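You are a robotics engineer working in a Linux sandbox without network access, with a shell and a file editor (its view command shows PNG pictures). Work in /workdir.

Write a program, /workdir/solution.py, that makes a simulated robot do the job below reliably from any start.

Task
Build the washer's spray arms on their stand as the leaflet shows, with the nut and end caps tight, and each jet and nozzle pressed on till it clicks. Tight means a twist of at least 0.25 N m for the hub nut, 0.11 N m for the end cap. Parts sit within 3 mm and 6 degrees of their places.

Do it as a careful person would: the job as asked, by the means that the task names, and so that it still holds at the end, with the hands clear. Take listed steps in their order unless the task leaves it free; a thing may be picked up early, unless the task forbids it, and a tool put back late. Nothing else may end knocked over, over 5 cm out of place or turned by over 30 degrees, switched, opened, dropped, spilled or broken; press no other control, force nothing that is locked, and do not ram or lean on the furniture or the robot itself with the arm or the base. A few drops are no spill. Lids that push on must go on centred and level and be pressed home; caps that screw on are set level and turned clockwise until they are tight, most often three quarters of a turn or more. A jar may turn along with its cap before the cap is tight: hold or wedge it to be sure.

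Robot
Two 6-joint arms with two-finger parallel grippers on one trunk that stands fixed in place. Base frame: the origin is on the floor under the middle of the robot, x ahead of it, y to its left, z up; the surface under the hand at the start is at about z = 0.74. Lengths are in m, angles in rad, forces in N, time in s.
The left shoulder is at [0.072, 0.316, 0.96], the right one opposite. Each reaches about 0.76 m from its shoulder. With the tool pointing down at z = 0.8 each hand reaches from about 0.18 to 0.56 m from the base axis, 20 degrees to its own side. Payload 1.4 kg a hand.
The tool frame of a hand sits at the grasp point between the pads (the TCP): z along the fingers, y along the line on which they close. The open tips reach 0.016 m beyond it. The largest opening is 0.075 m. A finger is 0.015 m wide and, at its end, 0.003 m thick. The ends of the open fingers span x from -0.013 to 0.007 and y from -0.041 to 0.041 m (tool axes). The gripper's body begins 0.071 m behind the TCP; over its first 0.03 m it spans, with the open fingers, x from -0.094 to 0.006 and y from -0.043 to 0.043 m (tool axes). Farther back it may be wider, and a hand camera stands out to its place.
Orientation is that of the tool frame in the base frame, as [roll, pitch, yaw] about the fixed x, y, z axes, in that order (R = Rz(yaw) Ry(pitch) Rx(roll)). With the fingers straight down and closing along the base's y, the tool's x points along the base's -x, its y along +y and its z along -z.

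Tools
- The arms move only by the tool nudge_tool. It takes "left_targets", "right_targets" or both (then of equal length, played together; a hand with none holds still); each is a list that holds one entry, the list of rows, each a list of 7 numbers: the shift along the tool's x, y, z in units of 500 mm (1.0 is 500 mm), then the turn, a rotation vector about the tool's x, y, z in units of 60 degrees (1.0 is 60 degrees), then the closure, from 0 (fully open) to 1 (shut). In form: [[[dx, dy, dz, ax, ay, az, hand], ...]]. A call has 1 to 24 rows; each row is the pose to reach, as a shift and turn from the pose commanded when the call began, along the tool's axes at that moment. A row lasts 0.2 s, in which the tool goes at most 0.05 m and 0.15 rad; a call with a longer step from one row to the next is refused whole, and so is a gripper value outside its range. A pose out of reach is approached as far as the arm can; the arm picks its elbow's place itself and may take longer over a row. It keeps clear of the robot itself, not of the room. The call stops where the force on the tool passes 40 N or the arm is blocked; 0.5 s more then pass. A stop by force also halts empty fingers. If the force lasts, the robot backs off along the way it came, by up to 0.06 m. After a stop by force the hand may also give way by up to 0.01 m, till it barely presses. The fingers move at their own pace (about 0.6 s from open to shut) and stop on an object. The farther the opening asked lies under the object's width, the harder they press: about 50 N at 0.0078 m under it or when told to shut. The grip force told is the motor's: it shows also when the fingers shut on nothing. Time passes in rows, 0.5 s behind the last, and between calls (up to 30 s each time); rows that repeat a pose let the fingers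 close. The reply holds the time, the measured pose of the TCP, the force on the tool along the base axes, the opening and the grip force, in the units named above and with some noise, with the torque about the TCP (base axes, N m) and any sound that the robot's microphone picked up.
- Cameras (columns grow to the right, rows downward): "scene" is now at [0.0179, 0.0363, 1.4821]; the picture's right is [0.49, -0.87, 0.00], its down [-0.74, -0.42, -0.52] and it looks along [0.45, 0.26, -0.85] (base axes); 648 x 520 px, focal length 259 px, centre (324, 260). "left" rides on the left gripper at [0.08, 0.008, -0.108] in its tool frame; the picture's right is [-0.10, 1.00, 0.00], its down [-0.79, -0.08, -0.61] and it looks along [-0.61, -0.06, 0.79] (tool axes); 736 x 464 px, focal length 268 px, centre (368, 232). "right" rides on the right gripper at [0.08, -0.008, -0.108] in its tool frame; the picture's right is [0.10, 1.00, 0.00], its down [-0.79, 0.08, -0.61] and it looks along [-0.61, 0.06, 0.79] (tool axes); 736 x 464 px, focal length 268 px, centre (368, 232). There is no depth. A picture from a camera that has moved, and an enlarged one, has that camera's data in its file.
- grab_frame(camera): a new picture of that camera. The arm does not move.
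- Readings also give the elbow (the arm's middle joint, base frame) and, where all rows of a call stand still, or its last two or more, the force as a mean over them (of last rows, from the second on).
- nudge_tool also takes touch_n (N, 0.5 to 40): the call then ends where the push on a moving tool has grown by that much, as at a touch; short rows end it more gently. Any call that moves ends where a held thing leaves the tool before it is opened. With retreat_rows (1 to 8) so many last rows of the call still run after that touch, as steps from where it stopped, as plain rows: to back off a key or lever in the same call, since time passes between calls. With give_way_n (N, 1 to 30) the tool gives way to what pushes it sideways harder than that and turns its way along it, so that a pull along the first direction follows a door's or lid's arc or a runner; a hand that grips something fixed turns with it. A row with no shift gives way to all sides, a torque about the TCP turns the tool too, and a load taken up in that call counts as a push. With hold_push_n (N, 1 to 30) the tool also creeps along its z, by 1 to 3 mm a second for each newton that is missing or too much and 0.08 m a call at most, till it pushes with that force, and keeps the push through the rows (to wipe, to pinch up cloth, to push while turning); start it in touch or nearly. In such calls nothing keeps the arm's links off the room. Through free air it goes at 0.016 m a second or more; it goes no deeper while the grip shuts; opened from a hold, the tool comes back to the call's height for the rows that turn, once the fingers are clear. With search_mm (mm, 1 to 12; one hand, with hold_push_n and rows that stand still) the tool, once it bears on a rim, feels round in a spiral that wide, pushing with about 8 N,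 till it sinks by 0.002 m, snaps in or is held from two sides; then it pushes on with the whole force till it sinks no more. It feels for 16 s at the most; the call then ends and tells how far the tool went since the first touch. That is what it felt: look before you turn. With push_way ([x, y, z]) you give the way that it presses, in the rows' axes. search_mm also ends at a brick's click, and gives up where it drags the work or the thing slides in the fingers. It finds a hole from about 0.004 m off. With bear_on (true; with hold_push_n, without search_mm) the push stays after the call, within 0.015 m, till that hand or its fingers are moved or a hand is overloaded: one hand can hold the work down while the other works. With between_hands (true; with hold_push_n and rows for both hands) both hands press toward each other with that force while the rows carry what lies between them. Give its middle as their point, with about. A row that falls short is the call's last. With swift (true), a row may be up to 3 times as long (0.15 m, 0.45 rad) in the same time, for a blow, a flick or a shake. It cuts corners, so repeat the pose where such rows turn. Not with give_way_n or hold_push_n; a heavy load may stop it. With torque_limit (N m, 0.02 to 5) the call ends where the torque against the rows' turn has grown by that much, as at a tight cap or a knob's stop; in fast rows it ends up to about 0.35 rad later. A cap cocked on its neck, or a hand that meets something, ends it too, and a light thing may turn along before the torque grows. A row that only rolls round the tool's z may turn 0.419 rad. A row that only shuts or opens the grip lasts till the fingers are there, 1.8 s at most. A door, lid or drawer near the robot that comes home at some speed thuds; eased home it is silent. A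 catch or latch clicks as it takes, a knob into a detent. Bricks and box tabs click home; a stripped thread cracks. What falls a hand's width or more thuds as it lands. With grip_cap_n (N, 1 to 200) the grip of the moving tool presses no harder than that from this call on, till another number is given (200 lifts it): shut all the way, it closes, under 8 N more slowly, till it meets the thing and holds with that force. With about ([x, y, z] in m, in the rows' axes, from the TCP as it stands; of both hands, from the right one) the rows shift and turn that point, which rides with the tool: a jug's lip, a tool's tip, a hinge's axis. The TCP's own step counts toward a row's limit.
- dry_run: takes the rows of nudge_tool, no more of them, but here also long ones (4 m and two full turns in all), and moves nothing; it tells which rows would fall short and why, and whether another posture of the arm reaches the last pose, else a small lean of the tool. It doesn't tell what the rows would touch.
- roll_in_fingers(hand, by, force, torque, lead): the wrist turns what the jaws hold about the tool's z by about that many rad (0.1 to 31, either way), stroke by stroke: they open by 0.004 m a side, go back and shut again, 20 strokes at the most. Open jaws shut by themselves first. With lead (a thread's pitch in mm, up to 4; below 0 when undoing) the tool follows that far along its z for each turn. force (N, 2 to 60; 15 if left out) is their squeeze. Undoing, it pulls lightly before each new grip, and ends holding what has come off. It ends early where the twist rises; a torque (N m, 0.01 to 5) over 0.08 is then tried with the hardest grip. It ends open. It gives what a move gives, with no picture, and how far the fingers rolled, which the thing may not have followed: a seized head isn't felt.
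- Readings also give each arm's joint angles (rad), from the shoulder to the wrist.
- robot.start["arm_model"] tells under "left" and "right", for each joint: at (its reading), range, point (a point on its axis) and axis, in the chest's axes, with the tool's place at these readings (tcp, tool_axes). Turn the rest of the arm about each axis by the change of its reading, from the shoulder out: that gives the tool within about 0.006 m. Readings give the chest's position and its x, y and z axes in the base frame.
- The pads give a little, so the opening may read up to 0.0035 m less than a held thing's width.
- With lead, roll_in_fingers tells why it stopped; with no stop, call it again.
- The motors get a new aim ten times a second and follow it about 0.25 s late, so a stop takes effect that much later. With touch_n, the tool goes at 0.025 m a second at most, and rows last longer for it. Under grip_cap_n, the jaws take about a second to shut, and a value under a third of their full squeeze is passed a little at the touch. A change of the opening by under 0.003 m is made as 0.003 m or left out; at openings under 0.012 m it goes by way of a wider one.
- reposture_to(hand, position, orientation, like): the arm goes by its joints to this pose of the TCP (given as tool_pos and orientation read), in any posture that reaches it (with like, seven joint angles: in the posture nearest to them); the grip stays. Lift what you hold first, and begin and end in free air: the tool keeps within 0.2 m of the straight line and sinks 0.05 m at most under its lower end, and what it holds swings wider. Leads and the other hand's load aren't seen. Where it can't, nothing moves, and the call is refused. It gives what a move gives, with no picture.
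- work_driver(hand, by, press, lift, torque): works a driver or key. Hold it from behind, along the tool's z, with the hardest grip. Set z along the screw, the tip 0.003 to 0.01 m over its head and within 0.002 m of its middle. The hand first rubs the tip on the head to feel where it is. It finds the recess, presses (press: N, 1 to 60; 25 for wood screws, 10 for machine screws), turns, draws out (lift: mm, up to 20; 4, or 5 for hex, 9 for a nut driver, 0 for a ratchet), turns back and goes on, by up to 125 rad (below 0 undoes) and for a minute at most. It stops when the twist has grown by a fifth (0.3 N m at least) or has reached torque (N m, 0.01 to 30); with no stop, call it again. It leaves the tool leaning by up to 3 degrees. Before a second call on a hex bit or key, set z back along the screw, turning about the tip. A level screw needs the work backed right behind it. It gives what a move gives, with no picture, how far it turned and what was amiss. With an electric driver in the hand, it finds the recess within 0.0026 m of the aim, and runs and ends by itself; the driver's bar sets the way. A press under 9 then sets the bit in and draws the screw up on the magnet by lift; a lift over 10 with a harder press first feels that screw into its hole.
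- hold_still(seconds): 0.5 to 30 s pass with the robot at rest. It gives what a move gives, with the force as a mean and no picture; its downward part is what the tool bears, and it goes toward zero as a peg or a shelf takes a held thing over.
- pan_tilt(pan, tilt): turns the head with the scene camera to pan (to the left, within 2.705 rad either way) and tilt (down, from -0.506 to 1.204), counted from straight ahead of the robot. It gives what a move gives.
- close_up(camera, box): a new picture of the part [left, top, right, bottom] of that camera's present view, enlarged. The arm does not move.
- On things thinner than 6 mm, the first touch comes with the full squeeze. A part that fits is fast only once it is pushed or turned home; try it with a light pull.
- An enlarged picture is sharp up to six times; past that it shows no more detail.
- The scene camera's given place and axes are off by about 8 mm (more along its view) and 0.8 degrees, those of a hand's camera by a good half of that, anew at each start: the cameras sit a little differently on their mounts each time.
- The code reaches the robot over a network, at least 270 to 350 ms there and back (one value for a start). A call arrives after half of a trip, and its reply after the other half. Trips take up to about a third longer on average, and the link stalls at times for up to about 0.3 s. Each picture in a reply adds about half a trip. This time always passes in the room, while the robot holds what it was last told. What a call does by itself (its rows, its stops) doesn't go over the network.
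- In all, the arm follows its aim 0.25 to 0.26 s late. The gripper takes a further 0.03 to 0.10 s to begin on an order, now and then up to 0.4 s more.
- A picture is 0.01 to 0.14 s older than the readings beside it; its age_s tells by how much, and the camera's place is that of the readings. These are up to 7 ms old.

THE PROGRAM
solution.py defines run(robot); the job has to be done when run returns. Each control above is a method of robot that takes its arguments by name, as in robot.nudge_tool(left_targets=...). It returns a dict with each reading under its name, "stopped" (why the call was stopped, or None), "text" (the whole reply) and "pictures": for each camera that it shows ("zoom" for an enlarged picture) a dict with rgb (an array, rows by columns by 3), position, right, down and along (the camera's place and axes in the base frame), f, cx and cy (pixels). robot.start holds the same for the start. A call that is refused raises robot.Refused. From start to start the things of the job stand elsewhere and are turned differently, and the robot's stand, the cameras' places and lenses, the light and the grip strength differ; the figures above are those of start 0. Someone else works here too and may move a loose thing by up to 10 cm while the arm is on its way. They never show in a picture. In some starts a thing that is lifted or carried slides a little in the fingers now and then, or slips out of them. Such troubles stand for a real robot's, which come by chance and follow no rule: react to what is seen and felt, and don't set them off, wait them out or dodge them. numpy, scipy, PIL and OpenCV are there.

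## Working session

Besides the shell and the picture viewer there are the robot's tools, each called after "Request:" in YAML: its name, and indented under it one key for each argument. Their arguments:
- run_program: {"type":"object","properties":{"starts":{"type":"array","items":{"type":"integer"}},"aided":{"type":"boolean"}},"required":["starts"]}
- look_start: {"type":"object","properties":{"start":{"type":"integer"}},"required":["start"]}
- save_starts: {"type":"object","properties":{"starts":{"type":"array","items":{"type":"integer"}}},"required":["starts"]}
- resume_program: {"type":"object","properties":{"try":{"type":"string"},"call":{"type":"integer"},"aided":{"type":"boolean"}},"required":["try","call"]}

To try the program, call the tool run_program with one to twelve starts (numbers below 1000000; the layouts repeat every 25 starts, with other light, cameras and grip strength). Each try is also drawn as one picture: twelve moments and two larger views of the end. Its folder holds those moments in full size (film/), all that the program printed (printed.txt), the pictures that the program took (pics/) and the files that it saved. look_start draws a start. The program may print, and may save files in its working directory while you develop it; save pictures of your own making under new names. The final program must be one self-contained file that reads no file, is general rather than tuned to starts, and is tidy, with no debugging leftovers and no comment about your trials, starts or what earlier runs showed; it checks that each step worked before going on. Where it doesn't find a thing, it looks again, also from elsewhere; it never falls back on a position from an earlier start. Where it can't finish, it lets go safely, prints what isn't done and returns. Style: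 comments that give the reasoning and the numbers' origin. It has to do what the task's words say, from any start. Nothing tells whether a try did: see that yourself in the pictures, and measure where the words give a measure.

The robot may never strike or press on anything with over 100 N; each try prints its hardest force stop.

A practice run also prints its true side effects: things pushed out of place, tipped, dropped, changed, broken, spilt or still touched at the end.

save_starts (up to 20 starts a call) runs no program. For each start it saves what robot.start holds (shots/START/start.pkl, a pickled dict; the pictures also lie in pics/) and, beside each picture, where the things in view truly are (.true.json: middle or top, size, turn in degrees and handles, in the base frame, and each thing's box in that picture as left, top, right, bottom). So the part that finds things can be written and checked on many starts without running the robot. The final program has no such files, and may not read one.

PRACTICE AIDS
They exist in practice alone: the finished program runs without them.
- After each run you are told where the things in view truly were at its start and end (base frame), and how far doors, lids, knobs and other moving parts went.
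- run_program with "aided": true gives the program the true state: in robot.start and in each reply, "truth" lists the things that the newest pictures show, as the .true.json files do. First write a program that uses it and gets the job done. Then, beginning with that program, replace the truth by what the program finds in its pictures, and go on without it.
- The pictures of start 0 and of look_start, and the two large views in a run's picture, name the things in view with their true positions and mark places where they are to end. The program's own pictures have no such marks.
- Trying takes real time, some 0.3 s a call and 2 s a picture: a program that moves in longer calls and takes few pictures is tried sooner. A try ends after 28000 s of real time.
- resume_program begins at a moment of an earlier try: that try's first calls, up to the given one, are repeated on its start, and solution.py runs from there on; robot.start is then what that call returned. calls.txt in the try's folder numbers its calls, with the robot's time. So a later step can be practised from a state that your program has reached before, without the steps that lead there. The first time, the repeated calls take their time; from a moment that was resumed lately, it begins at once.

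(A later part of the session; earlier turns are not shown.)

```bash
cd /workdir/src; cat k_survey.py l_job.py q_run.py
```

```text
from j_mount import *
# ---------------------------------------------------------------- finding things in plan views

STARK = 10      # grey levels a pixel; the boards and the plate stand out far more than shadows do


def blur(image, sigma):
    return cv2.GaussianBlur(image, (0, 0), sigma)


def peaks(score, plan, z, apart, count):
    """The places of the highest local maxima of a score over a plan, and their scores."""
    v, u = np.nonzero((score >= cv2.dilate(score, np.ones((2 * int(apart) + 1,) * 2))) & (score > 0))
    k = np.argsort(-score[v, u])[:count]
    return list(zip(plan.on_level(np.c_[u[k], v[k]], z), score[v, u][k]))


def mosaic(views, X, half, grain):
    """One plan from pictures that were taken from one place, each laid over those before it."""
    plan = views[0].patch(X, half, grain, -UP)
    for view in views[1:]:
        tile = view.patch(X, half, grain, -UP)
        k = tile.valid > 0
        if k.any():
            # The exposure differs from picture to picture.
            plan.image[k] = tile.image[k] * np.median((plan.image[k][::50] + 1) / (tile.image[k][::50] + 1), 0)
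    return plan


def find_stand(view):
    """The stand is the blue patch within reach that has the plate's outline."""
    grain = 4 * MM
    plan = view.patch(np.array([0.3, 0, TABLE]), 0.55, grain, -UP)
    blue = np.log(plan.image + 20) @ np.float32(BLUE) * plan.valid
    search, tries = Search(plan, BLUE, STARK), []
    for X, score in peaks(blur(blue, 0.035 / grain) - blur(blue, 0.09 / grain), plan, TABLE + 0.014, 0.08 / grain, 3):
        for yaw in np.arange(0, 180, 4) * DEG:
            rating, T = search.best(STAND.shape[:1], pose(rz(yaw), [*X[:2], TABLE]), 0.05)
            tries.append((rating * score ** 2, rating, T))
    _, rating, T = max(tries, key=first, default=(0, 0, None))
    say('   rating', rating)  #DBG
    if rating < 0.25:
        raise Trouble('the stand is not in sight')
    return T


def find_boards(view, stand):
    """The frame of the two boards, which lie 0.61 m apart with the stand between them."""
    search = Search(view.patch(stand[:3, 3], 0.65, 4 * MM, -UP), DARK, STARK)
    both = [block(0, y, 175, 110, 8) for y in (305, -305)]
    rating, T = max((search.best(both, pose(rz(heading_of(stand[:3, 3]) + yaw), stand[:3, 3]), 0.16, 200)
                     for yaw in np.arange(-70, 71, 2) * DEG), key=first)
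    say('   rating', rating)  #DBG
    if rating < 0.25:
        raise Trouble('the boards are not in sight')
    return T


def fit_flat(plan, shape, T, tint, spread):
    """The pose of a thing that lies flat near T and its weight matrix, or None. A camera that is not yet
    levelled sees it off in height and lean as well, by `spread` times 15 mm and 1 degree."""
    search, away = Search(plan.patch(T[:3, 3], 0.27, 3 * MM, -UP), tint, STARK), unit(T[:3, 3] - plan.eye)
    T = max((search.best(shape[:1], moved(T, np.r_[away * d * spread, UP * yaw]), 0.045, 200)
             for yaw in np.arange(-8, 9, 2) * DEG for d in np.arange(-5, 6) * 0.012), key=first)[1]
    prior = stiffness(np.eye(3), [0.02, 0.02, 0.015 * spread], [spread * DEG, spread * DEG, 0.1])
    rough = refine([plan], shape[:1], T, T, prior, np.array([10, 8, 6, 4, 3]) * MM, tint)[0]
    T, share, H = refine([plan], shape, rough, T, prior, np.array([3, 2, 2]) * MM, None if shape[1:] else tint, 500)
    say('   flat', round(share, 2), mmdeg(diff(T, level(T)))[2:5], mmdeg(np.sqrt(np.diag(np.linalg.inv(H)))))  #DBG
    return (T, H) if share > 0.65 else None


def levelling(camera, fits):
    """The camera's error, as the least motion of it that lays these things flat on the table."""
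    x = np.zeros(6)
    for _ in range(4):
        H, pull = stiffness(camera[:3, :3], [0.006, 0.006, 0.015], DEG), np.zeros(6)
        for T, weight in fits:
            J = np.eye(6)[2:5] + np.outer([1, 0, 0], np.r_[0, 0, 0, np.cross((T - camera)[:3, 3], UP)])
            W = np.linalg.inv(np.linalg.inv(weight)[2:5, 2:5] + np.diag([1.5 * MM, 0.3 * DEG, 0.3 * DEG]) ** 2)
            miss = diff(level(T), T)[2:5]
            W /= 1 + (miss - J @ x) @ W @ (miss - J @ x) / 4 * x.any()
            H, pull = H + J.T @ W @ J, pull + J.T @ W @ miss
        x = np.linalg.solve(H, pull)
    return moved(camera, x) @ inv(camera)


def covered(view, things, margin):
    """The pixels that these things take up, widened by so many pixels."""
    mask = np.zeros_like(view.valid)
    for shape, T in things:
        for piece in shape:
            X = apply(inv(view.T) @ T, piece.points)
            uv = X[:, :2] / np.maximum(X[:, 2:], 0.05) * view.f + view.centre
            cv2.fillConvexPoly(mask, cv2.convexHull(np.rint(uv).astype(np.int32)), 1)
    return cv2.dilate(mask, np.ones((2 * int(margin) + 1,) * 2)) > 0


def standing_out(plan, grain, slabs):
    """How the colours differ from the ground's, which is the median of the 70 mm around once
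    the slabs on the table have been evened out."""
    colours = np.log(plan.image + 20)
    for slab in slabs:
        inside = covered(plan, [slab], 0) & (plan.valid > 0)
        outside = covered(plan, [slab], 0.03 / grain) & (plan.valid > 0) & ~inside
        if inside.any() and outside.any():
            colours[inside] += np.median(colours[outside], 0) - np.median(colours[inside], 0)
    return colours - cv2.medianBlur(np.uint8(colours * 36 + 0.5), 2 * int(0.035 / grain) + 1) / np.float32(36)


def find_arm(plan, bench, kind):
    """The best place for a spray arm in the plan: its rating and pose. It is looked for on its
    side only if it is not found lying flat."""
    searches, fits = [], [(0, bench.frame)]
    for X in apply(bench.frame, [[x, y, 0.012] for x in (-0.2, 0.15) for y in (-0.4, 0, 0.4)]):
        tile = plan.patch(X, 0.42, 2.5 * MM, -UP)
        tile.valid[covered(tile, tile.hiders, 1)] = 0
        searches.append((Search(tile, None, 2.5, slender=True), X))
        # What is hidden is now blank in the picture; the shape has to slide over it whole.
        tile.hiders, tile.valid[:] = [], 1
    for roll in np.array([0, 90, -90]) * DEG:
        lift = abs(np.sin(roll)) * kind.width / 2 * UP
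        tries = [search.best(kind.shape, pose(rz(yaw) @ rx(roll), X + lift), 0.24, 200)
                 for search, X in searches for yaw in np.arange(0, 180, 2.5) * DEG]
        places = []
        for _, T in sorted(tries, key=first, reverse=True):
            if len(places) < 4 and bench.on_table(T[:3, 3], 0) and all(norm((T - P)[:3, 3]) > 0.03 for P in places):
                places.append(T)
        fits += [locate(plan, kind, middle(kind, T), bench.ground(kind), 0.02, attitudes(kind, T[:3, :3]))
                 for T in places]
        say('      arm places', roll, [(round(f[0], 2), middle(kind, f[1])[:2].round(2)) for f in fits[-4:]])  #DBG
        if max(fits, key=first)[0] > kind.convincing + kind.lookalike:
            break
    return max(fits, key=first)


def find_parts(plan, bench, lenience=0.):
    """Adds to the bench as many of the missing parts as the plan shows. The most distinct kinds
    go first, and what is found is left out of the later searches."""
    wanted, grain = bench.missing(), 2 * MM
    standing = bench.assembly(bench.stand) + [(STAND.shape[1:], bench.stand.T)]
    plan = plan.behind(bench.fixtures + standing + [(part.kind.shape, part.T) for part in bench.loose()])
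    coarse = plan.patch(plan.on_level(plan.size // 2, TABLE + 0.015), plan.size[0] / 2 * MM, grain, -UP)
    colours = standing_out(coarse, grain, [(BOARD, T) for T in bench.boards] + [(STAND.shape[:1], bench.stand.T)])
    pixels = np.moveaxis(np.indices(coarse.size), 0, -1).swapaxes(0, 1)
    colours[(coarse.valid == 0) | ~bench.on_table(coarse.on_level(pixels, TABLE), 0.02)] = 0
    for kind, hue in ((WASH_ARM, None), (RINSE_ARM, None), (JET, BLUE), (NOZZLE, RED), (SPACER, GREEN),
                      (WASHER, None), (RING, None), (CAP, DARK), (NUT, None)):
        count, fits = wanted.count(kind), []
        if count and not kind.round:
            fits = [find_arm(plan, bench, kind)]
        elif count:
            colours[covered(coarse, plan.hiders, 2)] = 0
            score = blur(norm(colours) if hue is None else colours @ np.float32(hue), 0.55 * kind.radius / grain)
            ground, spare = bench.ground(kind), 6 if hue is None else 2
            for X, strength in peaks(score, coarse, TABLE + 0.015, kind.radius / grain, count + spare):
                rating, T = locate(plan, kind, X, ground, 0.5 * kind.radius + 0.006, attitudes(kind, None))
                fits.append((rating - 0.15 + min(strength, 0.5 if hue is None else 0.35) / 2, T))
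                say('      cand', kind.name, round(rating, 2), round(strength, 2), X)  #DBG
        fits = [(rating - 0.12 * bench.let_down(kind, middle(kind, T)), T) for rating, T in fits]
        for rating, T in sorted(fits, key=first, reverse=True):
            part = Part(kind, squared(kind, T, bench.ground(kind)))
            # From its side, a cap has the size and the darkness of the hole in an arm's hub.
            doubtful = kind is CAP and abs(T[2, 2]) < 0.7 and not all(k.round for k in bench.missing())
            if count and not doubtful and bench.room_for(part) and rating > kind.convincing + kind.lookalike - lenience:
                count -= 1
                bench.parts.append(part)
                plan.hiders.append((kind.shape, T))
                say('   found', kind.name, round(rating, 2), part.middle, round(angle_between(T[:3, 2], UP) / DEG))  #DBG


# ---------------------------------------------------------------- looking over the table

def silhouette(arm):
    """Hulls round the arm's links, wide enough for an arm that is not yet calibrated."""
    T, joints, axes = forward(arm.side, arm.q + arm.twist(arm.q, 0))
    kink = joints[2] + 0.06 * unit(np.cross(joints[3] - joints[2], axes[2]))
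    ball = np.vstack([circle(np.sqrt(1 - z * z), z, n=8) for z in (-0.9, 0, 0.9)]) / MM
    chain = [(joints[1], 0.065), (joints[2], 0.05), (kink, 0.045), (joints[3], 0.045), (T[:3, 3], 0.07)]
    return [Solid(np.vstack([a + r * ball, b + s * ball])) for (a, r), (b, s) in zip(chain, chain[1:])], arm.base


class Head:
    """The scene camera, with what is known of the error in its mount."""

    def __init__(self, robot, arms):
        self.robot, self.arms, self.error, self.whole = robot, arms, np.eye(4), None

    def view(self, X=None):
        """The whole picture, or enlarged round the points X; the arms are left out."""
        box = None
        if X is not None:
            uv = View.of(self.whole, camera_pose(self.whole) @ self.error).project(X)
            size = np.ptp(uv, axis=0) * [np.shape(self.whole['rgb'])[0] / np.shape(self.whole['rgb'])[1], 1]
            box = zoom_box(self.whole, (uv.min(0) + uv.max(0)) / 2, size.max())
        picture = snapshot(self.robot, 'scene', box)
        if X is None:
            self.whole = picture
        view = View.of(picture, camera_pose(picture) @ self.error)
        view.valid[covered(view, [silhouette(arm) for arm in self.arms], 0)] = 0
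        return view

    def tiles(self, frame):
        """The table in six close-ups, which are twice as sharp as the whole picture."""
        return [self.view(apply(frame, oblong(180, 240, 0) + [x, y, 0]))
                for x in (-0.205, 0.095) for y in (-0.42, 0, 0.42)]


def first_look(head):
    """Finds the stand and the boards, levels the camera by them, and finds the parts."""
    for pan in (None, 0., 0.8, -0.8):
        if pan is not None:
            head.robot.pan_tilt(pan=pan, tilt=1.)
        whole = head.view()
        try:
            stand = find_stand(whole)
            frame = find_boards(whole, stand)
            break
        except Trouble as trouble:
            print('Looking elsewhere:', trouble)
    else:
        raise Trouble('found the stand and the boards nowhere')
    views = [whole] + head.tiles(frame)
    plan = mosaic(views, frame[:3, 3], 0.7, MM)
    fits = [fit_flat(plan, STAND.shape, stand, BLUE, 1) or (stand, None)]
    fits += [fit_flat(plan, BOARD, T, DARK, 1) or (T, None) for T in (frame @ pose(p=[0, y, 0]) for y in BOARD_Y)]
    correction = levelling(whole.T, [fit for fit in fits if fit[1] is not None])
    head.error = head.error @ inv(whole.T) @ correction @ whole.T
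    for view in views:
        view.T = correction @ view.T
    stand, *boards = (level(correction @ T) for T, _ in fits)
    bench = Bench(stand, level(correction @ frame), boards)
    plan = mosaic(views, bench.frame[:3, 3] + 0.015 * UP, 0.7, MM)
    find_parts(plan, bench)
    show_bench(plan, bench)  #DBG
    return bench


def see_stand_from_afar(bench, views):
    """Finds the stand anew, wherever it may have been pushed. Gives how far that is."""
    before = bench.stand.T
    plan = mosaic(views, before[:3, 3], 0.4, MM)
    for look in (lambda: before, lambda: find_stand(views[0])):
        bench.stand.T = look()
        # The plate looks the same both ways round, but what is on it may not.
        bench.stand.T = bench.stand.T @ pose(rz(np.pi * (bench.stand.T[:3, 0] @ before[:3, 0] < 0)))
        fit = fit_flat(plan.behind(bench.assembly(bench.stand)), STAND.shape, bench.stand.T, BLUE, 0.15)
        bench.stand.T = level(fit[0]) if fit else before
        if fit:
            return norm((bench.stand.T - before)[:3, 3])
    return 0.


def survey(head, bench, lenience):
    """Finds all that lies loose anew."""
    for arm in head.arms:
        park(arm, bench)
    views = [head.view()] + head.tiles(bench.frame)
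    see_stand_from_afar(bench, views)
    plan = mosaic(views, bench.frame[:3, 3] + 0.015 * UP, 0.7, MM)
    hidden = [part for part in bench.loose() if not part.perched and not bench.let_down(part.kind, part.middle)
              and not plan.shows(plan.project(apply(part.T, part.kind.skin))).all()]
    bench.parts = [part for part in bench.parts if part.seat or part.perched]
    # Doubtful finds come last, lest a part be taken for a missing one that looks much like it.
    for allowed in sorted({0, lenience}):
        find_parts(plan, bench, allowed)
    # What the parked arms hide is taken to lie where it did, till a hand camera tells otherwise.
    for part in hidden:
        if part.kind in bench.missing() and bench.room_for(part):
            bench.parts.append(part)
    show_bench(plan, bench)  #DBG


def search(arms, bench):
    """Goes over the table with the hand cameras, for parts that the head cannot see. Each look is
    aimed at what has not been seen yet, from the boards outward."""
    relief = bench.relief()
    grid = itertools.product(np.arange(-0.36, 0.3, 0.03), np.arange(-0.6, 0.61, 0.03), [0.015])
    spots = apply(bench.frame, list(grid))
    spots = spots[relief.height(spots, 2) < TABLE + 0.015]
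    spots = spots[np.argsort(np.min([norm(spots - T[:3, 3]) for T in bench.boards], 0))]
    while bench.missing() and len(spots):
        X = spots[norm(spots - spots[0]) < 0.1].mean(0)
        arm = min(arms, key=lambda arm: norm(X - shoulder(arm.side)))
        spots = spots[norm(spots - spots[0]) > 0.02]
        if go_to_any(arm, viewpoints(arm, X, relief, 0.3), bench):
            view = arm.look()
            view.valid[covered(view, view.hiders, 4)] = 0
            plan = view.behind([]).patch(X, 0.25, MM, -UP)
            for i, T in enumerate(bench.boards):
                fit = norm(T[:3, 3] - X) < 0.1 and fit_flat(plan, BOARD, T, DARK, 0.2)
                bench.boards[i] = level(fit[0]) if fit else T
            find_parts(plan, bench, -0.06)      # from so near, a real part rates higher
            whole = plan.shows(plan.project(spots[:, None] + circle(25, 0, n=6))).all(1)
            spots = spots[~(whole & in_sight(relief, plan.eye, spots))]
            say('   search', X, arm.hand, len(spots)); show_bench(plan, bench)  #DBG
from k_survey import *
# ---------------------------------------------------------------- the job

class Job:
    def __init__(self, robot):
        self.robot, self.bench, self.done = robot, None, 0
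        self.arms = [Arm(robot, hand) for hand in SIDES]
        self.arms[0].other, self.arms[1].other = self.arms[::-1]
        self.head, self.dice = Head(robot, self.arms), np.random.default_rng(0)
        self.setbacks = 0       # in the present step
        self.lenience = 0.      # toward doubtful finds; it grows with each search that was in vain

    @property
    def troubles(self):
        """What may end a step early. A fit to a poor picture can break down with a ValueError."""
        return Trouble, self.robot.Refused, ValueError

    def persist(self, step, *arguments, tries=10):
        """Takes a step; after a setback it frees the hands, looks again and starts the step anew."""
        self.lenience = 0.
        for self.setbacks in range(tries):
            try:
                if self.setbacks:
                    self.recover()
                return step(*arguments)
            except self.troubles as trouble:
                print('Setback:', trouble)
                say('SETBACK', trouble, [(f.name, f.lineno) for f in traceback.extract_tb(trouble.__traceback__)][1:]); checkpoint(self, 'setback')  #DBG
        raise Trouble('too many setbacks')

    def free_hands(self, release=set_down):
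        for arm in self.arms:
            if not arm.parked:
                arm.restate()
                if arm.held and arm.width > arm.held.kind.width - 0.005:
                    release(arm, self.bench)
                if arm.held:
                    self.bench.parts.remove(arm.held)
                    arm.held = None
                if arm.closure > 0.97:
                    arm.jaws(arm.width + 0.016)

    def recover(self):
        self.free_hands()
        if self.bench:
            survey(self.head, self.bench, self.lenience)

    def look_round(self):
        # Nothing on the table that the arms start over is taller than the stand's 0.125 m.
        for arm in self.arms:
            fold(arm, Relief(np.full(CELLS, TABLE + 0.125, np.float32), []))
        self.bench = first_look(self.head)

    def calibrate(self, arm):
        bench = self.bench
        wake(arm, bench)
        calibrate(arm, bench.stand.T, bench.relief(), self.dice)
        park(arm, bench)
        views = [self.head.view(), self.head.view(apply(bench.stand.T, oblong(200, 200, 0)))]
        if see_stand_from_afar(bench, views) > 0.008:
            raise Trouble('the stand was moved while the %s arm took its bearings' % arm.hand)

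    def whim(self, _arm, poses):
        """Chance costs, lest a step that has failed be tried in the very same way."""
        return self.dice.uniform(0, 1.5 * min(self.setbacks, 2), len(poses))

    def get_at(self, part):
        """Does something about a part that allows none of the usual grips."""
        arms, bench = self.arms, self.bench
        if (snatch if part.kind.round else pinch)(arms, bench, part):
            return
        other = blocker(arms, bench, part)
        say('   blocker', other and other.kind.name)  #DBG
        if other:
            self.fetch(other, None)
        else:
            rake(arms, bench, part)

    def fetch(self, part, seat):
        """Lays the part down and takes it anew as often as it needs to be turned over, handed
        over or drawn nearer. Gives the arm that holds it and its stance at the seat; without
        a seat, it leaves the part on a free spot."""
        arms, bench = self.arms, self.bench
        known = part.perched
        for _ in range(10):
            if not known:
                inspect(arms, bench, part)
            way, known = next_move(arms, bench, part, seat, self.whim), False
            try:
                if way is None:
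                    self.get_at(part)
                    continue
                arm, take, give, T = way
                pick(arm, bench, part, take)
            except NoWay:
                if any(arm.held for arm in arms):
                    raise
                # The last look found it farther off, or turned; the way is planned anew from that look.
                known = True
                continue
            see_grip(arm, 0)
            if T is None:
                return arm, give
            put(arm, bench, give, T)
            if seat is None:
                return
        raise Trouble('the %s does not come to lie right' % part.kind.name)

    def place_stand(self):
        """Slides the stand to where the hands can work on it, after clearing its way."""
        arms, bench = self.arms, self.bench
        search(arms, bench)
        for drags_left in range(5, -1, -1):
            stays = not drags_left or spare_room(bench, bench.stand.T).min() > 0
            arm, grip, way = (None, None, bench.stand.T[None]) if stays else plan_stand(arms, bench, drags_left > 1)
            bench.reserved = [(STAND.shape[:1], T) for T in way]
            bench.reserved += [(s.kind.shape, bench.place_of(s, way[-1])) for s in bench.seats if not s.kind.round]
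            for part in bench.loose():
                if in_the_way(part, way):
                    self.fetch(part, None)
            if stays:
                return
            drag_stand(arm, bench, grip, way)

    def look_at(self, seat):
        """A part that has slipped from the fingers may have fallen on to its seat."""
        arms, bench = self.arms, self.bench
        part = Part(seat.kind, bench.place_of(seat))
        arm = min(arms, key=lambda arm: norm(part.middle - shoulder(arm.side)))
        if go_to_any(arm, viewpoints(arm, part.middle + seat.depth * UP, bench.relief(), 0.19), bench):
            part.T, off = see_mounted(arm, bench, seat, None, 0.6)
            if part.T is not None:
                bench.parts.append(part)
                part.perched = seat.kind in (JET, NOZZLE) or off[2] > seat.catch + 0.004
                if not part.perched:
                    part.seat, seat.part = seat, part

    def fill(self, seat):
        arms, bench, kind = self.arms, self.bench, seat.kind
        if seat.part is None and self.setbacks and kind in bench.missing():
            self.look_at(seat)
        if seat.part is None:
            if not bench.loose(kind):
                search(arms, bench)
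            if not bench.loose(kind):
                self.lenience = min(self.lenience + 0.04, 0.16)
                raise Trouble('found no %s' % kind.name)
            X = bench.place_of(seat)[:3, 3]
            # The nearest goes first; after setbacks, others get their chance.
            part = min(bench.loose(kind),
                       key=lambda p: norm(p.middle - X) - p.perched + self.dice.uniform(0, 0.3 * self.setbacks))
            arm, stance = self.fetch(part, seat)
            carrier = mount(arm, bench, seat, stance, self.dice)
            if not seat.catch:
                check(arm, bench, seat, carrier, 0.004 + 0.001 * min(self.setbacks, 5))
        if kind in (NUT, CAP):
            tighten(arms, bench, seat)

    def work(self):
        for seat in self.bench.seats[self.done:]:
            say('---- seat', self.done, seat.kind.name)  #DBG
            self.persist(self.fill, seat)
            self.done += 1
            checkpoint(self, seat.kind.name)  #DBG

    def prepare(self):
        self.persist(self.look_round, tries=2)
        for arm in self.arms:
            self.persist(self.calibrate, arm, tries=3)
        checkpoint(self, 'calibrated')  #DBG
        self.persist(self.place_stand)
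        checkpoint(self, 'placed')  #DBG

    def withdraw(self):
        """Leaves the hands empty and clear of the work."""
        for tries_left in (2, 1, 0):
            try:
                self.free_hands(set_down if tries_left else lower_and_open)
                for arm in self.arms if self.bench else ():
                    park(arm, self.bench)
                return
            except self.troubles as trouble:
                print('Could not withdraw:', trouble)
from l_job import *


def run(robot):
    job = Job(robot)
    try:
        job.prepare()
        job.work()
        print('The spray arms are built: nut and caps tight, all jets and nozzles clicked home.')
    except Exception as trouble:        # whatever the cause, the hands still have to let go safely
        print('Gave up (%s). Not done: %s.' % (trouble, ', '.join(seat.kind.name for seat in leaflet()[job.done:])))
    job.withdraw()
```

```bash
cd /workdir/src; cat y_res.py y_run.py t38.py s.sh f.sh; ls ../runs/050_start58/ck | head -40; grep -n "SETBACK" ../runs/050_start58/out.txt | cut -c1-220
```

```text
from l_job import *
# (checkpoint, look again, last seat)
CASES=[('041_start30/ck/0200.pkl',False,4),('041_start42/ck/0234.pkl',False,4),('036_start6/ck/0221.pkl',True,4)]
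def run(robot):
    robot=Spy(robot);job=None
    for path,again,last in CASES:
        n=int(path[-8:-4]);r=[e[3] for e in pickle.load(open('/workdir/runs/%s/log.pkl'%path.split('/')[0],'rb')) if e[0]<=n and 'left_tool_pos' in e[3]][-1]
        if abs(robot.start.get('time_s',-9)-r['time_s'])<5 or len(CASES)==1: break
    else: print('no case');return
    try:
        job=thaw('/workdir/runs/'+path,robot);job.lenience=0
        for a in job.arms: a.believe(a.errors)
        for a in job.arms: a.take(robot.start) if 'left_tool_pos' in robot.start else 0
        if again: job.recover()
        for seat in job.bench.seats[job.done:last]:
            say('---- seat',job.done,seat.kind.name);job.persist(job.fill,seat,tries=4);job.done+=1;checkpoint(job,seat.kind.name)
        print('done')
    except Trouble as e: print('Not done:',e,job.done)
    except Exception: say(traceback.format_exc());print(traceback.format_exc()[-600:])
    try: job.withdraw()
    except Exception: say(traceback.format_exc());print(traceback.format_exc()[-300:])
    say('end',STATE);dump()
from l_job import *
RESUME=None;AGAIN=False
def run(robot):
    robot=Spy(robot);job=None
    try:
        if RESUME:
            job=thaw(RESUME,robot)
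            for a in job.arms: a.believe(a.errors)
            for a in job.arms: a.take(robot.start) if 'left_tool_pos' in robot.start else 0
            job.lenience=0
            if AGAIN: job.recover()
        else: job=Job(robot);job.prepare()
        job.work()
        print('done')
    except Trouble as e: print('Not done:',e,job.done)
    except Exception: say(traceback.format_exc());print(traceback.format_exc()[-600:])
    try: job.withdraw()
    except Exception: say(traceback.format_exc());print(traceback.format_exc()[-300:])
    say('end',STATE);dump()
from fake import *
import gzip,l_job
exec(open('harness.py').read().split('class Spy')[0].replace("open('out.txt','w')","sys.stdout"))
from l_job import *
src=open('harness.py').read();exec(src[src.index('def unfreeze'):src.index('def keep')])
def load(p): return thaw(p,None)
if __name__=='__main__':
    job=load('/workdir/runs/030_start8/ck/0147.pkl');arm=job.arms[0];b=job.bench;rel=b.relief()
    print(arm.T,arm.q,arm.held.kind.name,b.stand.T[:3,3])
    hand = np.vstack(finger_points(arm.width, arm.width) + (BODY,));load_=apply(arm.held.grip, arm.held.kind.skin)
    for up in (0,.02,.04,.07,.1,.14,.19):
        a=raised(arm,arm.T,up);q=arm.roughly(a)
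        print(up,a[:3,3],leeway(1,q),rel.gap(apply(a,hand),3),rel.gap(apply(a,load_),3),cramped(1,q,apply(a,BODY)))
#!/bin/bash
cd /workdir/runs; for d in $1_start*; do echo "== $d"; grep -n "SETBACK\|REFUSED\|NOT ON\|stopped\|out of reach\| rake \|thud\|Error" $d/out.txt | grep -v "torque" | sed 's/  */ /g; s/[(]\(.[a-z_]*.\), [0-9]*[)]/\1/g' | tr -d "'" | cut -c1-${W:-200}; done
#!/bin/bash
# f.sh run start lines [extra exclusions]
sed -n $3p /workdir/runs/$1_start$2/out.txt | sed 's/  */ /g' | grep -v "locate\|cand \|flat \|True \[\|found \|torque_limit\|board ${4:+\|$4}" | cut -c1-${W:-170}
0072.pkl
0096.pkl
0123.pkl
0155.pkl
0172.pkl
0176.pkl
0190.pkl
0296.pkl
0403.pkl
0525.pkl
0539.pkl
0660.pkl
0769.pkl
0880.pkl
207:SETBACK the stand is not where it was [('place_stand', 2613), ('drag_stand', 1922), ('see_stand', 1930)]
336:SETBACK the left arm was stopped on its way [('place_stand', 2610), ('fetch', 2594), ('put', 1762), ('go', 1591), ('travel', 1010), ('follow', 726)]
482:SETBACK the right arm was stopped under its load [('place_stand', 2613), ('drag_stand', 1912), ('strain', 737)]
628:SETBACK the bearing ring is not where it was [('fill', 2642), ('fetch', 2577), ('inspect', 1646)]
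753:SETBACK the bearing ring is not where it was [('fill', 2642), ('fetch', 2577), ('inspect', 1646)]
1381:SETBACK found no bearing ring [('fill', 2637)]
2016:SETBACK found no bearing ring [('fill', 2637)]
2698:SETBACK found no bearing ring [('fill', 2637)]
2843:SETBACK the bearing ring is not where it was [('fill', 2642), ('fetch', 2577), ('inspect', 1646)]
3503:SETBACK found no bearing ring [('fill', 2637)]
4153:SETBACK found no bearing ring [('fill', 2637)]
4766:SETBACK found no bearing ring [('fill', 2637)]
5371:SETBACK found no bearing ring [('fill', 2637)]
5391:    say('SETBACK', trouble, [(f.name, f.lineno) for f in traceback.extract_tb(trouble.__traceback__)][1:]); checkpoint(self, 'setback')  #DBG
```

```bash
cd /workdir/src; cat j_mount.py
```

```text
from i_hands import *
# ---------------------------------------------------------------- seats seen from close by

def see_seat(arm, bench, seat, before=None):
    """The pose of what carries the seat (the stand or an arm), as this arm sees it from where it
    is now, and a close-up. The longest thing in view tells the distance, the close-up the rest."""
    guide = seat.on or next((s for s in bench.seats[3::-2] if s.part and s is not seat), None)
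    carried = inv(bench.place_of(guide)) @ bench.place_of(seat.on)
    expected = bench.place_of(seat.on) if before is None else before
    held = [(arm.held.kind.shape, arm.T @ arm.held.grip)] if arm.held else []
    tip = (expected @ seat.T)[:3, 3] + seat.depth * UP
    wide = arm.look(tip, 0.22)
    close = arm.look((tip + arm.T[:3, 3]) / 2, 0.05 + 2 * min(seat.kind.radius, 0.03))
    fingers = wide.hiders

    def hide_all_but(thing, carrier):
        wide.hiders = close.hiders = fingers + held + bench.assembly(thing, around=(seat, carrier))

    thing = guide.part if guide else bench.stand
    hide_all_but(thing, expected)
    shape, guess = thing.kind.shape, expected @ inv(carried)
    search = Search(wide.patch(tip, 0.15, 0.8 * MM))
    prior, fits = stiffness(np.eye(3), 0.004 if before is None else 0.0025, [0.012, 0.012, 0.03]), []

    def best_start(farther, swings, reach):
        return max((search.best(shape, moved(guess, np.r_[wide.T[:3, 2] * farther * MM, UP * a * DEG]), reach, 900)
                    for a in swings), key=first)

    def starts():
        """Near to where it was seen just before; then farther round, and at other distances."""
        if before is not None:
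            yield best_start(0, (-1.5, 0, 1.5), 0.006)
        others = [best_start(farther, (-4, -2, 0, 2, 4), 0.014) for farther in (0, -3, 3, -6, 6, -10, 10)]
        yield from sorted(others, key=first, reverse=True)

    tries = []  #DBG
    for _, start in starts():
        tries.append((_,))  #DBG
        hide_all_but(thing, start @ carried)
        T = refine([wide], shape, start, guess, prior, np.array([3, 2, 1.5]) * MM, None, 1200)[0]
        T, share, _ = refine([wide, close], shape, T, guess, prior, np.array([1.5, 1, 0.7, 0.5]) * MM, None, 1200)
        # A wrong fit may meet more edges by hiding the faint ones, so straying counts against it.
        strayed = norm((T @ carried @ seat.T - expected @ seat.T)[:3, 3]) / MM
        fits.append((share - min(strayed ** 2 / (400 if before is None else 100), 0.25), share, T))
        if fits[-1][0] > 0.72:
            break
    _, share, T = max(fits, key=first)
    carrier = T @ carried
    say('   guide', [round(t[0], 2) for t in tries], [round(f[1], 2) for f in fits], mmdeg(diff(carrier @ seat.T, expected @ seat.T)))  #DBG
    if share < 0.45:
        for v in (wide, close): show(v, [(shape, T)], 'badseat', count=2000)  #DBG
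        raise Trouble('the stand is not where it was')
    if guide and seat.on is None and not bench.seats[5].part:
        # An arm has half a millimetre and two degrees of play on the post.
        first_ = carrier  #DBG
        hide_all_but(bench.stand, carrier)
        prior = stiffness(np.eye(3), 0.0004, [0.001, 0.001, 0.03])
        reaches = np.array([3, 2, 1.2, 0.7]) * MM
        carrier = refine([wide, close], STAND.shape, carrier, carrier, prior, reaches, None, 1200)[0]
        say('   post', round(share, 2), mmdeg(diff(carrier @ seat.T, first_ @ seat.T)))  #DBG
    for v in (wide, close): show(v, [(shape, T), ((seat.on.kind if seat.on else STAND).shape, carrier)] + held, 'seat %.2f' % share, count=2000); keep(v, 'seat%d' % (v is close), kind=seat.kind, pose=carrier, tool=arm.T, width=arm.width, seat=seat.T, held=arm.held and arm.held.kind, grip=arm.held and arm.held.grip)  #DBG
    bench.note(guide, T)
    close.hiders = fingers
    return carrier, close


def see_mounted(arm, bench, seat, carrier=None, convincing=0.3):
    """The pose of the seat's part as this arm sees it, and how far that is from the seat."""
    kind = seat.kind
    carrier, close = see_seat(arm, bench, seat, carrier)
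    close.hiders = close.hiders + bench.assembly(seat.part, around=(seat, carrier))
    home = carrier @ seat.T
    grain = np.clip(kind.radius / 28, 0.3 * MM, MM)
    search = Search(close.patch(middle(kind, home), min(kind.radius, 0.12) + 0.025, grain), kind.tint)
    heights = np.arange(-3, 14) * MM
    ratings = [search.map(kind.shape, shift(home, z * UP), 1, kind.edge_count).max() for z in heights]
    start = shift(home, heights[np.argmax(ratings)] * UP)
    prior = stiffness(np.eye(3), [0.001, 0.001, 0.004], 0.03)
    reaches = np.array([1.5, 1, 0.7, 0.5]) * MM
    T = refine([close], kind.shape, start, start, prior, reaches, kind.tint, 2 * kind.edge_count)[0]
    rating = search.map(kind.shape, T, 0, kind.edge_count)[0, 0]
    off = diff(inv(carrier) @ T, seat.T)
    say('   mounted', kind.name, round(rating, 2), 0, mmdeg(off), np.round(ratings, 2))  #DBG
    show(close, [(kind.shape, T)], 'mounted %s %.2f' % (kind.name, rating), count=kind.edge_count * 3); keep(close, 'mounted', kind=kind, pose=T, carrier=carrier, seat=seat.T)  #DBG
    return (T, off) if rating > convincing else (None, None)


# ---------------------------------------------------------------- mounting

def tool_on(seat, carrier, part, near):
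    """The tool's pose, as like `near` as can be, that has the part on its seat."""
    T, now = carrier @ seat.T, (near @ part.grip)[:3, :3]
    if part.kind.round:
        axis = np.cross(now[:, 2], T[:3, 2])
        R = rotm(unit(axis) * angle_between(now[:, 2], T[:3, 2])) @ now
    else:
        R = T[:3, :3] @ rz(np.pi * (now[:, 0] @ T[:3, 0] < 0))
    return pose(R, T[:3, 3]) @ inv(part.grip)


def line_up(arm, bench, seat, near, aside):
    """Brings the part to just over its seat's tip. Gives the tool's pose for the seated part."""
    part = arm.held
    over = raised(arm, tool_on(seat, bench.place_of(seat.on), part, near), seat.hover)
    if part.kind is WASH_ARM:
        # It hides the stand that is under it, so the first look is taken from beside the post.
        sides = shift(over, np.outer([-0.06, 0.06, 0], over[:3, 1]))
        cost = effort(arm, sides, bench.relief(), arm.width, arm.width) + [0, 0, 5]
        over = sides[np.argmin(np.minimum(cost, [99, 99, 9]))]
    go(arm, over, bench)
    carrier = see_seat(arm, bench, seat)[0]
    see_grip(arm)
    goal = tool_on(seat, carrier, part, near)
    arm.line(shift(goal, (seat.tall + 0.014) * UP), shift(goal, (seat.depth + 0.008) * UP))
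    arm.poise(shift(goal, seat.depth * UP), part.grip[:3, 3], 2 * MM, part.kind.round)
    for _ in range(2):
        # A large correction throws doubt on one of the last two looks; a further one decides.
        carrier = see_seat(arm, bench, seat, carrier)[0]
        before, goal = goal, shift(tool_on(seat, carrier, part, near), aside)
        arm.poise(shift(goal, (seat.depth - MM) * UP), part.grip[:3, 3], 0.7 * MM, part.kind.round)
        if norm(apply(goal, part.grip[:3, 3]) - apply(before, part.grip[:3, 3])) < 0.004:
            break
    return goal, carrier


def lower(arm, seat, goal):
    """Lets the part down over the tip. Gives whether it went on, rather than on top or beside."""
    point = arm.held.grip[:3, 3]
    off = lambda: apply(arm.T, point) - apply(goal, point)
    arm.dip(shift(goal, max(seat.depth - 0.01, 0) * UP), point)
    say('   entered', mmdeg(off()), arm.reply[arm.hand + '_force'], arm.width)  #DBG
    if seat.catch:
        return off()[2] < (seat.depth + seat.catch) / 2 + 0.3 * MM and norm(off()[:2]) < 3.5 * MM
    if off()[2] > seat.depth - 0.005:
        return False
    # Fingertips that reach below the part would meet the seat first; the part drops that last bit.
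    tips = apply(goal, finger_points(arm.width, arm.width)[0])
    goal = shift(goal, max(apply(goal, point)[2] - tips[:, 2].min() - 2 * MM, 0) * UP)
    arm.line(goal, step=0.008)
    arm.dip(goal, point)
    say('   lowered', mmdeg(off()), arm.reply[arm.hand + '_force'], arm.width)  #DBG
    return off()[2] < 0.008 and norm(off()[:2]) < 5 * MM


def press(arm):
    """Pushes the held plug home, no harder than it takes (5 to about 25 N)."""
    clicks = arm.clicks
    for newtons in (5, 9, 13, 17, 21, 26, 31):
        if arm.clicks == clicks:
            arm.bear(newtons, arm.held.grip[:3, 3])
            say('      bear', newtons, mmdeg((arm.T @ arm.held.grip)[:3, 3]), arm.reply[arm.hand + '_force'], arm.width)  #DBG


def mount(arm, bench, seat, stance, dice):
    """Sets the held part on its seat, and presses it till it clicks if it is a plug. Gives the
    pose in which the seat's carrier was seen."""
    part, (near, roomy) = arm.held, stance
    for attempt in range(3):
        # A second try is aimed a little aside, lest the same small error of sight spoil it too.
        goal, carrier = line_up(arm, bench, seat, near, attempt * dice.normal(0, 0.4 * MM, 3) * [1, 1, 0])
        clicks = arm.clicks
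        done = lower(arm, seat, goal)
        if part.kind in (JET, NOZZLE):
            if done and arm.clicks == clicks:
                press(arm)
            done = arm.clicks > clicks
        if arm.width < part.kind.width - 0.005:
            raise Trouble('the %s is no longer in the fingers' % part.kind.name)
        arm.relax()
        if done:
            part.seat, seat.part, seat.turned = seat, part, 0.
            let_go(arm, roomy)
            return carrier
        say('   NOT ON', attempt); show(arm.look(apply(arm.T, TIP), 0.08), [], 'noton')  #DBG
        arm.line(shift(goal, (seat.depth + 0.012) * UP))
    raise Trouble('the %s does not go on' % part.kind.name)


def check(arm, bench, seat, carrier, slack):
    """Gives the pose of the seat's part and how much too high it sits. If that is more than
    `slack`, or it is not on its seat, it counts as loose again."""
    part = seat.part
    T, off = see_mounted(arm, bench, seat, carrier)
    if T is None or off[2] > slack or norm(off[:2]) > 0.003:
        part.seat = seat.part = None
        if T is not None:
            part.T, part.perched = T, True
        raise Trouble('the %s does not sit right' % part.kind.name)
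    return T, off[2]


# ---------------------------------------------------------------- screwing

def turning_stance(arm, X, kind, relief):
    """The longest range through which the hand can roll while it points straight down at X,
    and its pose in the middle of that range."""
    spins = np.arange(-180, 180, 5) * DEG
    P = pose(pointing(heading_of(X - shoulder(arm.side)) + spins), X + TIP)
    free = np.isfinite(effort(arm, P, relief, kind.width, opening(kind, True)))
    runs = [list(run) for ok, run in itertools.groupby(range(len(P)), free.__getitem__) if ok]
    run = max(runs, key=len, default=[0])
    return (len(run) - 1) * 5 * DEG, P[run[len(run) // 2]]


def screwed(T, angle, pitch):
    """The pose turned clockwise about the upright through it, and down the thread."""
    return pose(rz(-angle) @ T[:3, :3], T[:3, 3] - angle / (2 * np.pi) * pitch * UP)


def stroke(arm, kind, goal, angle, pitch, push=0., **stop):
    """Takes the part anew, half the angle back from the pose `goal`, and turns it through that
    angle, aiming lower by `push`. Gives how far it went, and whether it went all the way."""
    def arc(T, a, b, pitch):
        return [arm.angles(screwed(T, x, pitch)) for x in np.linspace(a, b, int(abs(b - a) / 0.14) + 2)[1:]]

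    start = screwed(goal, -angle / 2, 0)
    arm.follow(arc(goal, -diff(arm.T, goal)[5], -angle / 2, 0))
    arm.dip(start, TIP, 1)
    arm.settle(start, TIP, 1.5 * MM, True)
    arm.jaws(0)
    if not -0.004 < arm.width - kind.width < 0.002:
        raise Trouble('the fingers missed the %s' % kind.name)
    start = shift(arm.T, -push * UP)
    free = arm.follow(arc(start, 0, angle, pitch), 1, **stop)
    went = angle / 2 - diff(arm.T, screwed(start, angle / 2, 0))[5]
    say('      stroke', round(went / DEG), free, mmdeg(arm.T[:3, 3] - goal[:3, 3]), arm.reply[arm.hand + '_force'], arm.reply[arm.hand + '_torque'], arm.width)  #DBG
    arm.jaws(opening(kind, True))
    return went, free


def tighten(arms, bench, seat):
    """Screws the nut or a cap on in strokes of half a turn, until two strokes in a row end at
    a twist well above the one that counts as tight. The turns tell whether it is home then."""
    kind = seat.kind
    # The twists asked lie 0.15 N m over the task's 0.25 and 0.11, for the doubt in the joints' friction.
    pitch, twist, bite = (1.6 * MM, 0.4, 8 * MM) if kind is NUT else (2 * MM, 0.25, 5 * MM)
    X, relief = apply(bench.place_of(seat), [0, 0, seat.catch + bite]), bench.relief(seat.part)
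    room, goal, arm = max(((*turning_stance(arm, X, kind, relief), arm) for arm in arms), key=first)
    angle, stops = min(room - 0.15, 3.1), 0
    say('   tighten', arm.hand, round(room / DEG))  #DBG
    if angle < 0.5:
        raise Trouble('no hand can turn the %s' % kind.name)
    arm.jaws(opening(kind, True))
    go(arm, raised(arm, goal, 0.045), bench)
    T, high = check(arm, bench, seat, None, seat.depth + 0.004)
    goal = shift(goal, apply(T, [0, 0, bite]) - X)
    sunk = lambda: seat.turned / (2 * np.pi) * pitch
    home = shift(goal, min(sunk() - seat.catch, 0) * UP)
    now = lambda: shift(home, max(seat.catch - sunk(), 0) * UP)
    arm.line(raised(arm, goal, 0.02), raised(arm, goal, 0.002))
    while stops < 2:
        if sunk() > seat.catch + 0.008:
            seat.turned = 0.
            raise Trouble('the %s does not get tight' % kind.name)
        # A rolling hand strays up or down by some millimetres; till the thread holds, it must not lift the part.
        went, free = stroke(arm, kind, now(), angle, pitch, 5 * MM * (seat.turned < 5), torque_limit=twist)
        seat.turned += went
        stops = 0 if free else stops + 1 if went < 0.6 else 1
    # Tight long before the thread's end, it is cocked: then it is undone, to be started anew.
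    cocked = sunk() < 0.8 * seat.catch and high > 0.003
    say('   tight', round(seat.turned / 2 / np.pi, 2), 'turns')  #DBG
    while cocked and seat.turned > 0:
        seat.turned += stroke(arm, kind, now(), -angle, pitch)[0]
    arm.line(raised(arm, arm.T, 0.04), rest=1)
    if cocked:
        seat.turned = 0.
        raise Trouble('the %s stuck before it was home' % kind.name)
```

```bash
cd /workdir/src; W=170 ./f.sh 050 58 '170,490' 'arm places\|poise\|settle' | tail -n 110
```

```text
 misses [1.1 0.9 1.6 0.9 2. 0.9 1.2]
 posture [ 27. -28. 154. 13. -2. 103.]
 stand [-0.5 1.1 -0.2 0. -0. 0.2] 0.94 1
 misses [0.9 1.1 1.4 1.1 2.3 0.9 1.6 1.1]
 posture [ 24. 42. 58. 60. -10. -91.]
 stand [-0.1 -0.9 -0.5 -0.2 0.2 -0. ] 0.93 1
 misses [0.7 1.5 1.8 1.3 2.2 0.7 1.7 1.2 1.3]
 posture [23. 54. 33. 78. 6. 14.]
 stand [ 1. 0.7 1.1 -0.1 -0.2 0. ] 0.92 1
 misses [0.9 1.6 1.6 1.4 2.1 0.8 1.7 1.2 1.8 1.4]
 posture [ 23. 58. 36. 58. 13. 113.]
 stand [-0.2 2. 0.4 -0.1 -0.1 -0. ] 0.96 1
 misses [1. 1.7 1.6 1.7 1.7 1.2 2.3 1.1 1.6 1.4 2. ]
 posture [ 30. 54. 36. 82. -0. -101.]
 stand [-0.1 -0.5 1.1 -0.2 0.1 -0. ] 0.92 1
 misses [0.9 1.7 1.5 1.6 1.7 1.3 2.6 1.4 1.9 1.2 1.9 1.5]
calibrated right [-0.5 0. 0.4 2.6 -0.5 -3.7] [-1.6 0.8 -2.1 0.2 0.1 -0.1] [-0.6 7. -2.1 0.1 -0.1 -0.4] [ 0. 0.03 0.01 0.04 0.47 -0.01 0.2 0.12 0.05 0.08 0.19 0.11]
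=== checkpoint calibrated call 72 t 205
 stand [-0.5 -0.1 0.5 0. 0. 0. ] 0.88 1
 post 0.0178 [-0.9 -0.1 -3.8 -0. 0.3 -0.1]
 dragged [16.3 5.9 -1.9 1.7 -2.9 -2.9] [6.7, 5.3, 2.5] 0.0178
 dragged [15. 5.8 -1.6 1.6 -2.7 -2.6] [13.6, 7.5, 3.6] 0.0178
 dragged [29.9 12.8 -2.4 4.2 -6.2 -3.6] [17.9, 7.9, -2.3] 0.0183
 dragged [32.3 13.6 -1.4 4.3 -6.4 1.4] [20.3, 7.0, -5.5] 0.0189
 dragged [ 6.3 1.5 2.9 1. -1.5 2.8] [20.2, 6.5, -7.6] 0.0187
 dragged [-2.6 -1.7 3.6 -0.5 1. 0.4] [21.5, 4.9, -5.7] 0.0183
 dragged [-4.1 -2.8 2.4 -0.6 0.9 -1.7] [19.2, 6.4, -4.4] 0.0181
 dragged [-0.9 -0.9 2. 0.4 0.5 -0.8] [20.1, 6.0, -2.6] 0.0181
 dragged [ 4.8 3.4 4.4 0.9 -1.5 0.9] [20.6, 7.7, -1.7] 0.0176
 dragged [ 6.7 3.7 4.5 0.6 -1.3 -0.2] [21.9, 8.1, -0.4] 0.0172
 dragged [ 7.6 -17.2 3.7 -4.9 -2.4 1.4] [22.1, 1.7, 1.6] 0.0029
 dragged [ 9.7 -10.1 1.6 -2.7 -2.2 -0.8] [24.3, 0.2, 2.6] 0.0027
 dragged [ 3.5 -2.7 -0.6 -0.3 -0.7 -1.1] [23.0, 2.3, -0.3] 0.0025
 dragged [-1.5 -2.2 -0.5 -0.1 0. -0.3] [24.1, -1.7, 0.7] 0.0025
 stand [ -7.5 18.7 -1.2 1.2 0.5 -21. ] 0.61 10
SETBACK the stand is not where it was [('place_stand', 2613), ('drag_stand', 1922), ('see_stand', 1930)]
=== checkpoint setback call 96 t 248
 truth [('arm stand', [0.323, -0.116, 0.802], 0), ('bearing ring', [0.662, 0.191, 0.752], 0), ('wash arm', [0.55, 0.117, 0.772], 0), ('arm spacer', [0.708, -0.39, 0.757],
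 rating 0.7926199
 inspect wash arm 0.7 [ 0.5 -0.7 -2.4] [-0.0087 -0.0145 0.9999] ground 0.7542
 plan wash arm 3.3 left tilts [30, 30] roomy 1 1 to (array([0.54, 0.4 , 0.74]), array([0., 0., 1.]))
 hover wash arm 0.61 [ 0.5 0.3 -0.9 0. -0.2 -0.1]
 dip 12.8 -> [0.1 0.2 3.3] [-5.1, 2.4, 2.8]
 dip 3.3 -> [-1.2 0.8 -0.2] [-5.0, 2.5, 2.0]
 shut 0.0479 53.9 [-1. 0.6 -0.4 0.6 0.5 1.2]
 grip wash arm 0.6 0.89 change [ 0. 0. -0.3 -0.2 0.1 -0.1] middle [-0.4 0. 12.8] width 0.0479
 narrow way 8 0 0 0
 [122 nudge_tool 306s] {} ['stopped in row 7 (left hand): the held thing left the tool; the commanded pose is now the measured one']
SETBACK the left arm was stopped on its way [('place_stand', 2610), ('fetch', 2594), ('put', 1762), ('go', 1591), ('travel', 1010), ('follow', 726)]
=== checkpoint setback call 123 t 307
 truth [('arm stand', [0.323, -0.116, 0.802], 0), ('bearing ring', [0.662, 0.191, 0.752], 0), ('wash arm', [0.555, 0.19, 0.776], 44), ('arm spacer', [0.708, -0.39, 0.757]
 search [ 0.5546 -0.4142 0.755 ] right 661
 search [0.5463 0.2567 0.755 ] left 567
 stand [-1.2 -1. 1. -0.2 0.4 0.1] 0.91 1
 post 0.0178 [-0.3 -0.6 0.6 -0.2 0. -0. ]
 dragged [ -7.7 -14.8 -0.6 -1.2 1.7 -1.9] [-6.8, -8.0, 4.6] 0.0178
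 dragged [ -7.8 -13.5 -0.5 -2. 2.4 -1.7] [-6.1, -11.9, 3.7] 0.0178
 dragged [-14.5 -27.8 -0.5 -5. 3.7 -2.7] [-7.2, -17.7, 4.1] 0.0183
 dragged [-16.1 -27.8 -1.1 -6.7 3.9 1.7] [-6.2, -21.1, 2.7] 0.0183
 dragged [-15.2 -23.1 -1.2 -5.3 3.4 4.1] [-8.6, -24.9, 1.5] 0.0178
 dragged [-14.4 -16.6 -1.5 -5. 3.2 1.8] [-8.9, -24.6, 2.2] 0.0181
 [154 nudge_tool 388s] {} ['stopped in row 4 (right hand): the arm was blocked; the commanded pose is now the measured one']
SETBACK the right arm was stopped under its load [('place_stand', 2613), ('drag_stand', 1912), ('strain', 737)]
=== checkpoint setback call 155 t 389
 truth [('arm stand', [0.34, -0.061, 0.802], 0), ('bearing ring', [0.662, 0.191, 0.752], 0), ('wash arm', [0.555, 0.19, 0.776], 44), ('arm spacer', [0.708, -0.39, 0.757],
 rating 0.81756985
```

```bash
cd /workdir/src; W=170 ./f.sh 050 58 '490,760' 'poise\|settle' | head -n 70; ls ../runs/050_start58/dbg | sed -n 20,60p | tr '\n' ' '; cat m.py
```

```text
 arm places 0.0 [(0.22, array([ 0.51, -0.29])), (0.24, array([ 0.55, -0.38])), (0.2, array([ 0.53, -0.41])), (0.26, array([0.53, 0.19]))]
 arm places 1.5707963267948966 [(0.27, array([0.53, 0.18])), (0.3, array([ 0.57, -0.3 ])), (0.24, array([ 0.6, -0.3])), (0.21, array([ 0.65, -0.29]))]
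 arm places -1.5707963267948966 [(0.74, array([0.55, 0.2 ])), (0.28, array([ 0.56, -0.32])), (0.34, array([ 0.52, -0.29])), (0.25, array([ 0.37, -0.47]))]
 arm places 0.0 [(0.79, array([ 0.54, -0.33])), (0.28, array([ 0.48, -0.31])), (0.33, array([ 0.47, -0.3 ])), (0.34, array([ 0.7 , -0.39]))]
 search [ 0.5529 -0.4174 0.755 ] right 662
 search [0.5463 0.2567 0.755 ] left 566
=== checkpoint placed call 172 t 441
---- seat 0 bearing ring
 inspect bearing ring 0.53 [ 8.5 3.5 -9.4] [-0.0128 -0.0012 0.9999] ground 0.7466
 inspect bearing ring 0.54 [ 8.4 2.9 -10. ] [-0.012 0.0024 0.9999] ground 0.746
SETBACK the bearing ring is not where it was [('fill', 2642), ('fetch', 2577), ('inspect', 1646)]
=== checkpoint setback call 176 t 449
 truth [('arm stand', [0.34, -0.061, 0.802], 0), ('bearing ring', [0.662, 0.191, 0.752], 0), ('wash arm', [0.555, 0.19, 0.776], 44), ('arm spacer', [0.708, -0.39, 0.757],
 arm places 0.0 [(0.21, array([ 0.51, -0.29])), (0.2, array([ 0.52, -0.41])), (0.27, array([ 0.45, -0.29])), (0.24, array([ 0.55, -0.38]))]
 arm places 1.5707963267948966 [(0.27, array([0.53, 0.18])), (0.29, array([ 0.57, -0.29])), (0.2, array([ 0.63, -0.33])), (0.26, array([ 0.66, -0.3 ]))]
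 arm places -1.5707963267948966 [(0.74, array([0.55, 0.2 ])), (0.28, array([ 0.56, -0.32])), (0.33, array([ 0.52, -0.29])), (0.24, array([ 0.38, -0.47]))]
 arm places 0.0 [(0.78, array([ 0.54, -0.33])), (0.35, array([ 0.47, -0.3 ])), (0.23, array([ 0.5 , -0.32])), (0.27, array([ 0.59, -0.33]))]
 inspect bearing ring 0.6 [ 0.2 -0.8 -1.1] [0.0136 0.069 0.9975] ground 0.7451
 inspect bearing ring 0.61 [ 3.1 2. -1.8] [-0.0187 0.0105 0.9998] ground 0.7456
SETBACK the bearing ring is not where it was [('fill', 2642), ('fetch', 2577), ('inspect', 1646)]
=== checkpoint setback call 190 t 493
 truth [('arm stand', [0.34, -0.061, 0.802], 0), ('bearing ring', [0.662, 0.191, 0.752], 0), ('wash arm', [0.555, 0.19, 0.776], 44), ('arm spacer', [0.708, -0.39, 0.757],
0199_027_bench.jpg 0203_028_seat_0.93.jpg 0203_030_seat_0.93.jpg 0203_032_mounted_bearing_ring_0.42.jpg 0205_034_bench.jpg 0209_035_bench.jpg 0211_036_bench.jpg 0213_037_bench.jpg 0217_038_bench.jpg 0219_039_bench.jpg 0221_040_bench.jpg 0225_041_bench.jpg 0227_042_bench.jpg 0229_043_bench.jpg 0233_044_bench.jpg 0237_045_bench.jpg 0239_046_bench.jpg 0241_047_bench.jpg 0243_048_bench.jpg 0247_049_bench.jpg 0249_050_bench.jpg 0251_051_bench.jpg 0255_052_bench.jpg 0257_053_bench.jpg 0259_054_bench.jpg 0261_055_bench.jpg 0265_056_bench.jpg 0267_057_bench.jpg 0271_058_bench.jpg 0275_059_bench.jpg 0277_060_bench.jpg 0281_061_bench.jpg 0285_062_bench.jpg 0287_063_bench.jpg 0289_064_bench.jpg 0292_065_bench.jpg 0296_066_bench.jpg 0305_067_bench.jpg 0309_068_seat_0.93.jpg 0309_070_seat_0.93.jpg 0309_072_mounted_bearing_ring_0.37.jpg import sys,glob,os
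from dbg import mont
# m.py run pattern[,pattern] cols scale
d=sys.argv[1];d='rep' if d=='rep' else d;d=sorted(glob.glob('/workdir/runs/%s*'%d))[-1] if d!='last' else sorted(glob.glob('/workdir/runs/[0-9]*'))[-1]
fs=sorted(set(sum([glob.glob(d+'/dbg/*'+p+'*') for p in sys.argv[2].split(',')],[])))
if len(sys.argv)>5: fs=eval('fs[%s]'%sys.argv[5])
print([os.path.basename(f) for f in fs]);mont(fs,cols=int(sys.argv[3]),scale=float(sys.argv[4]))
```

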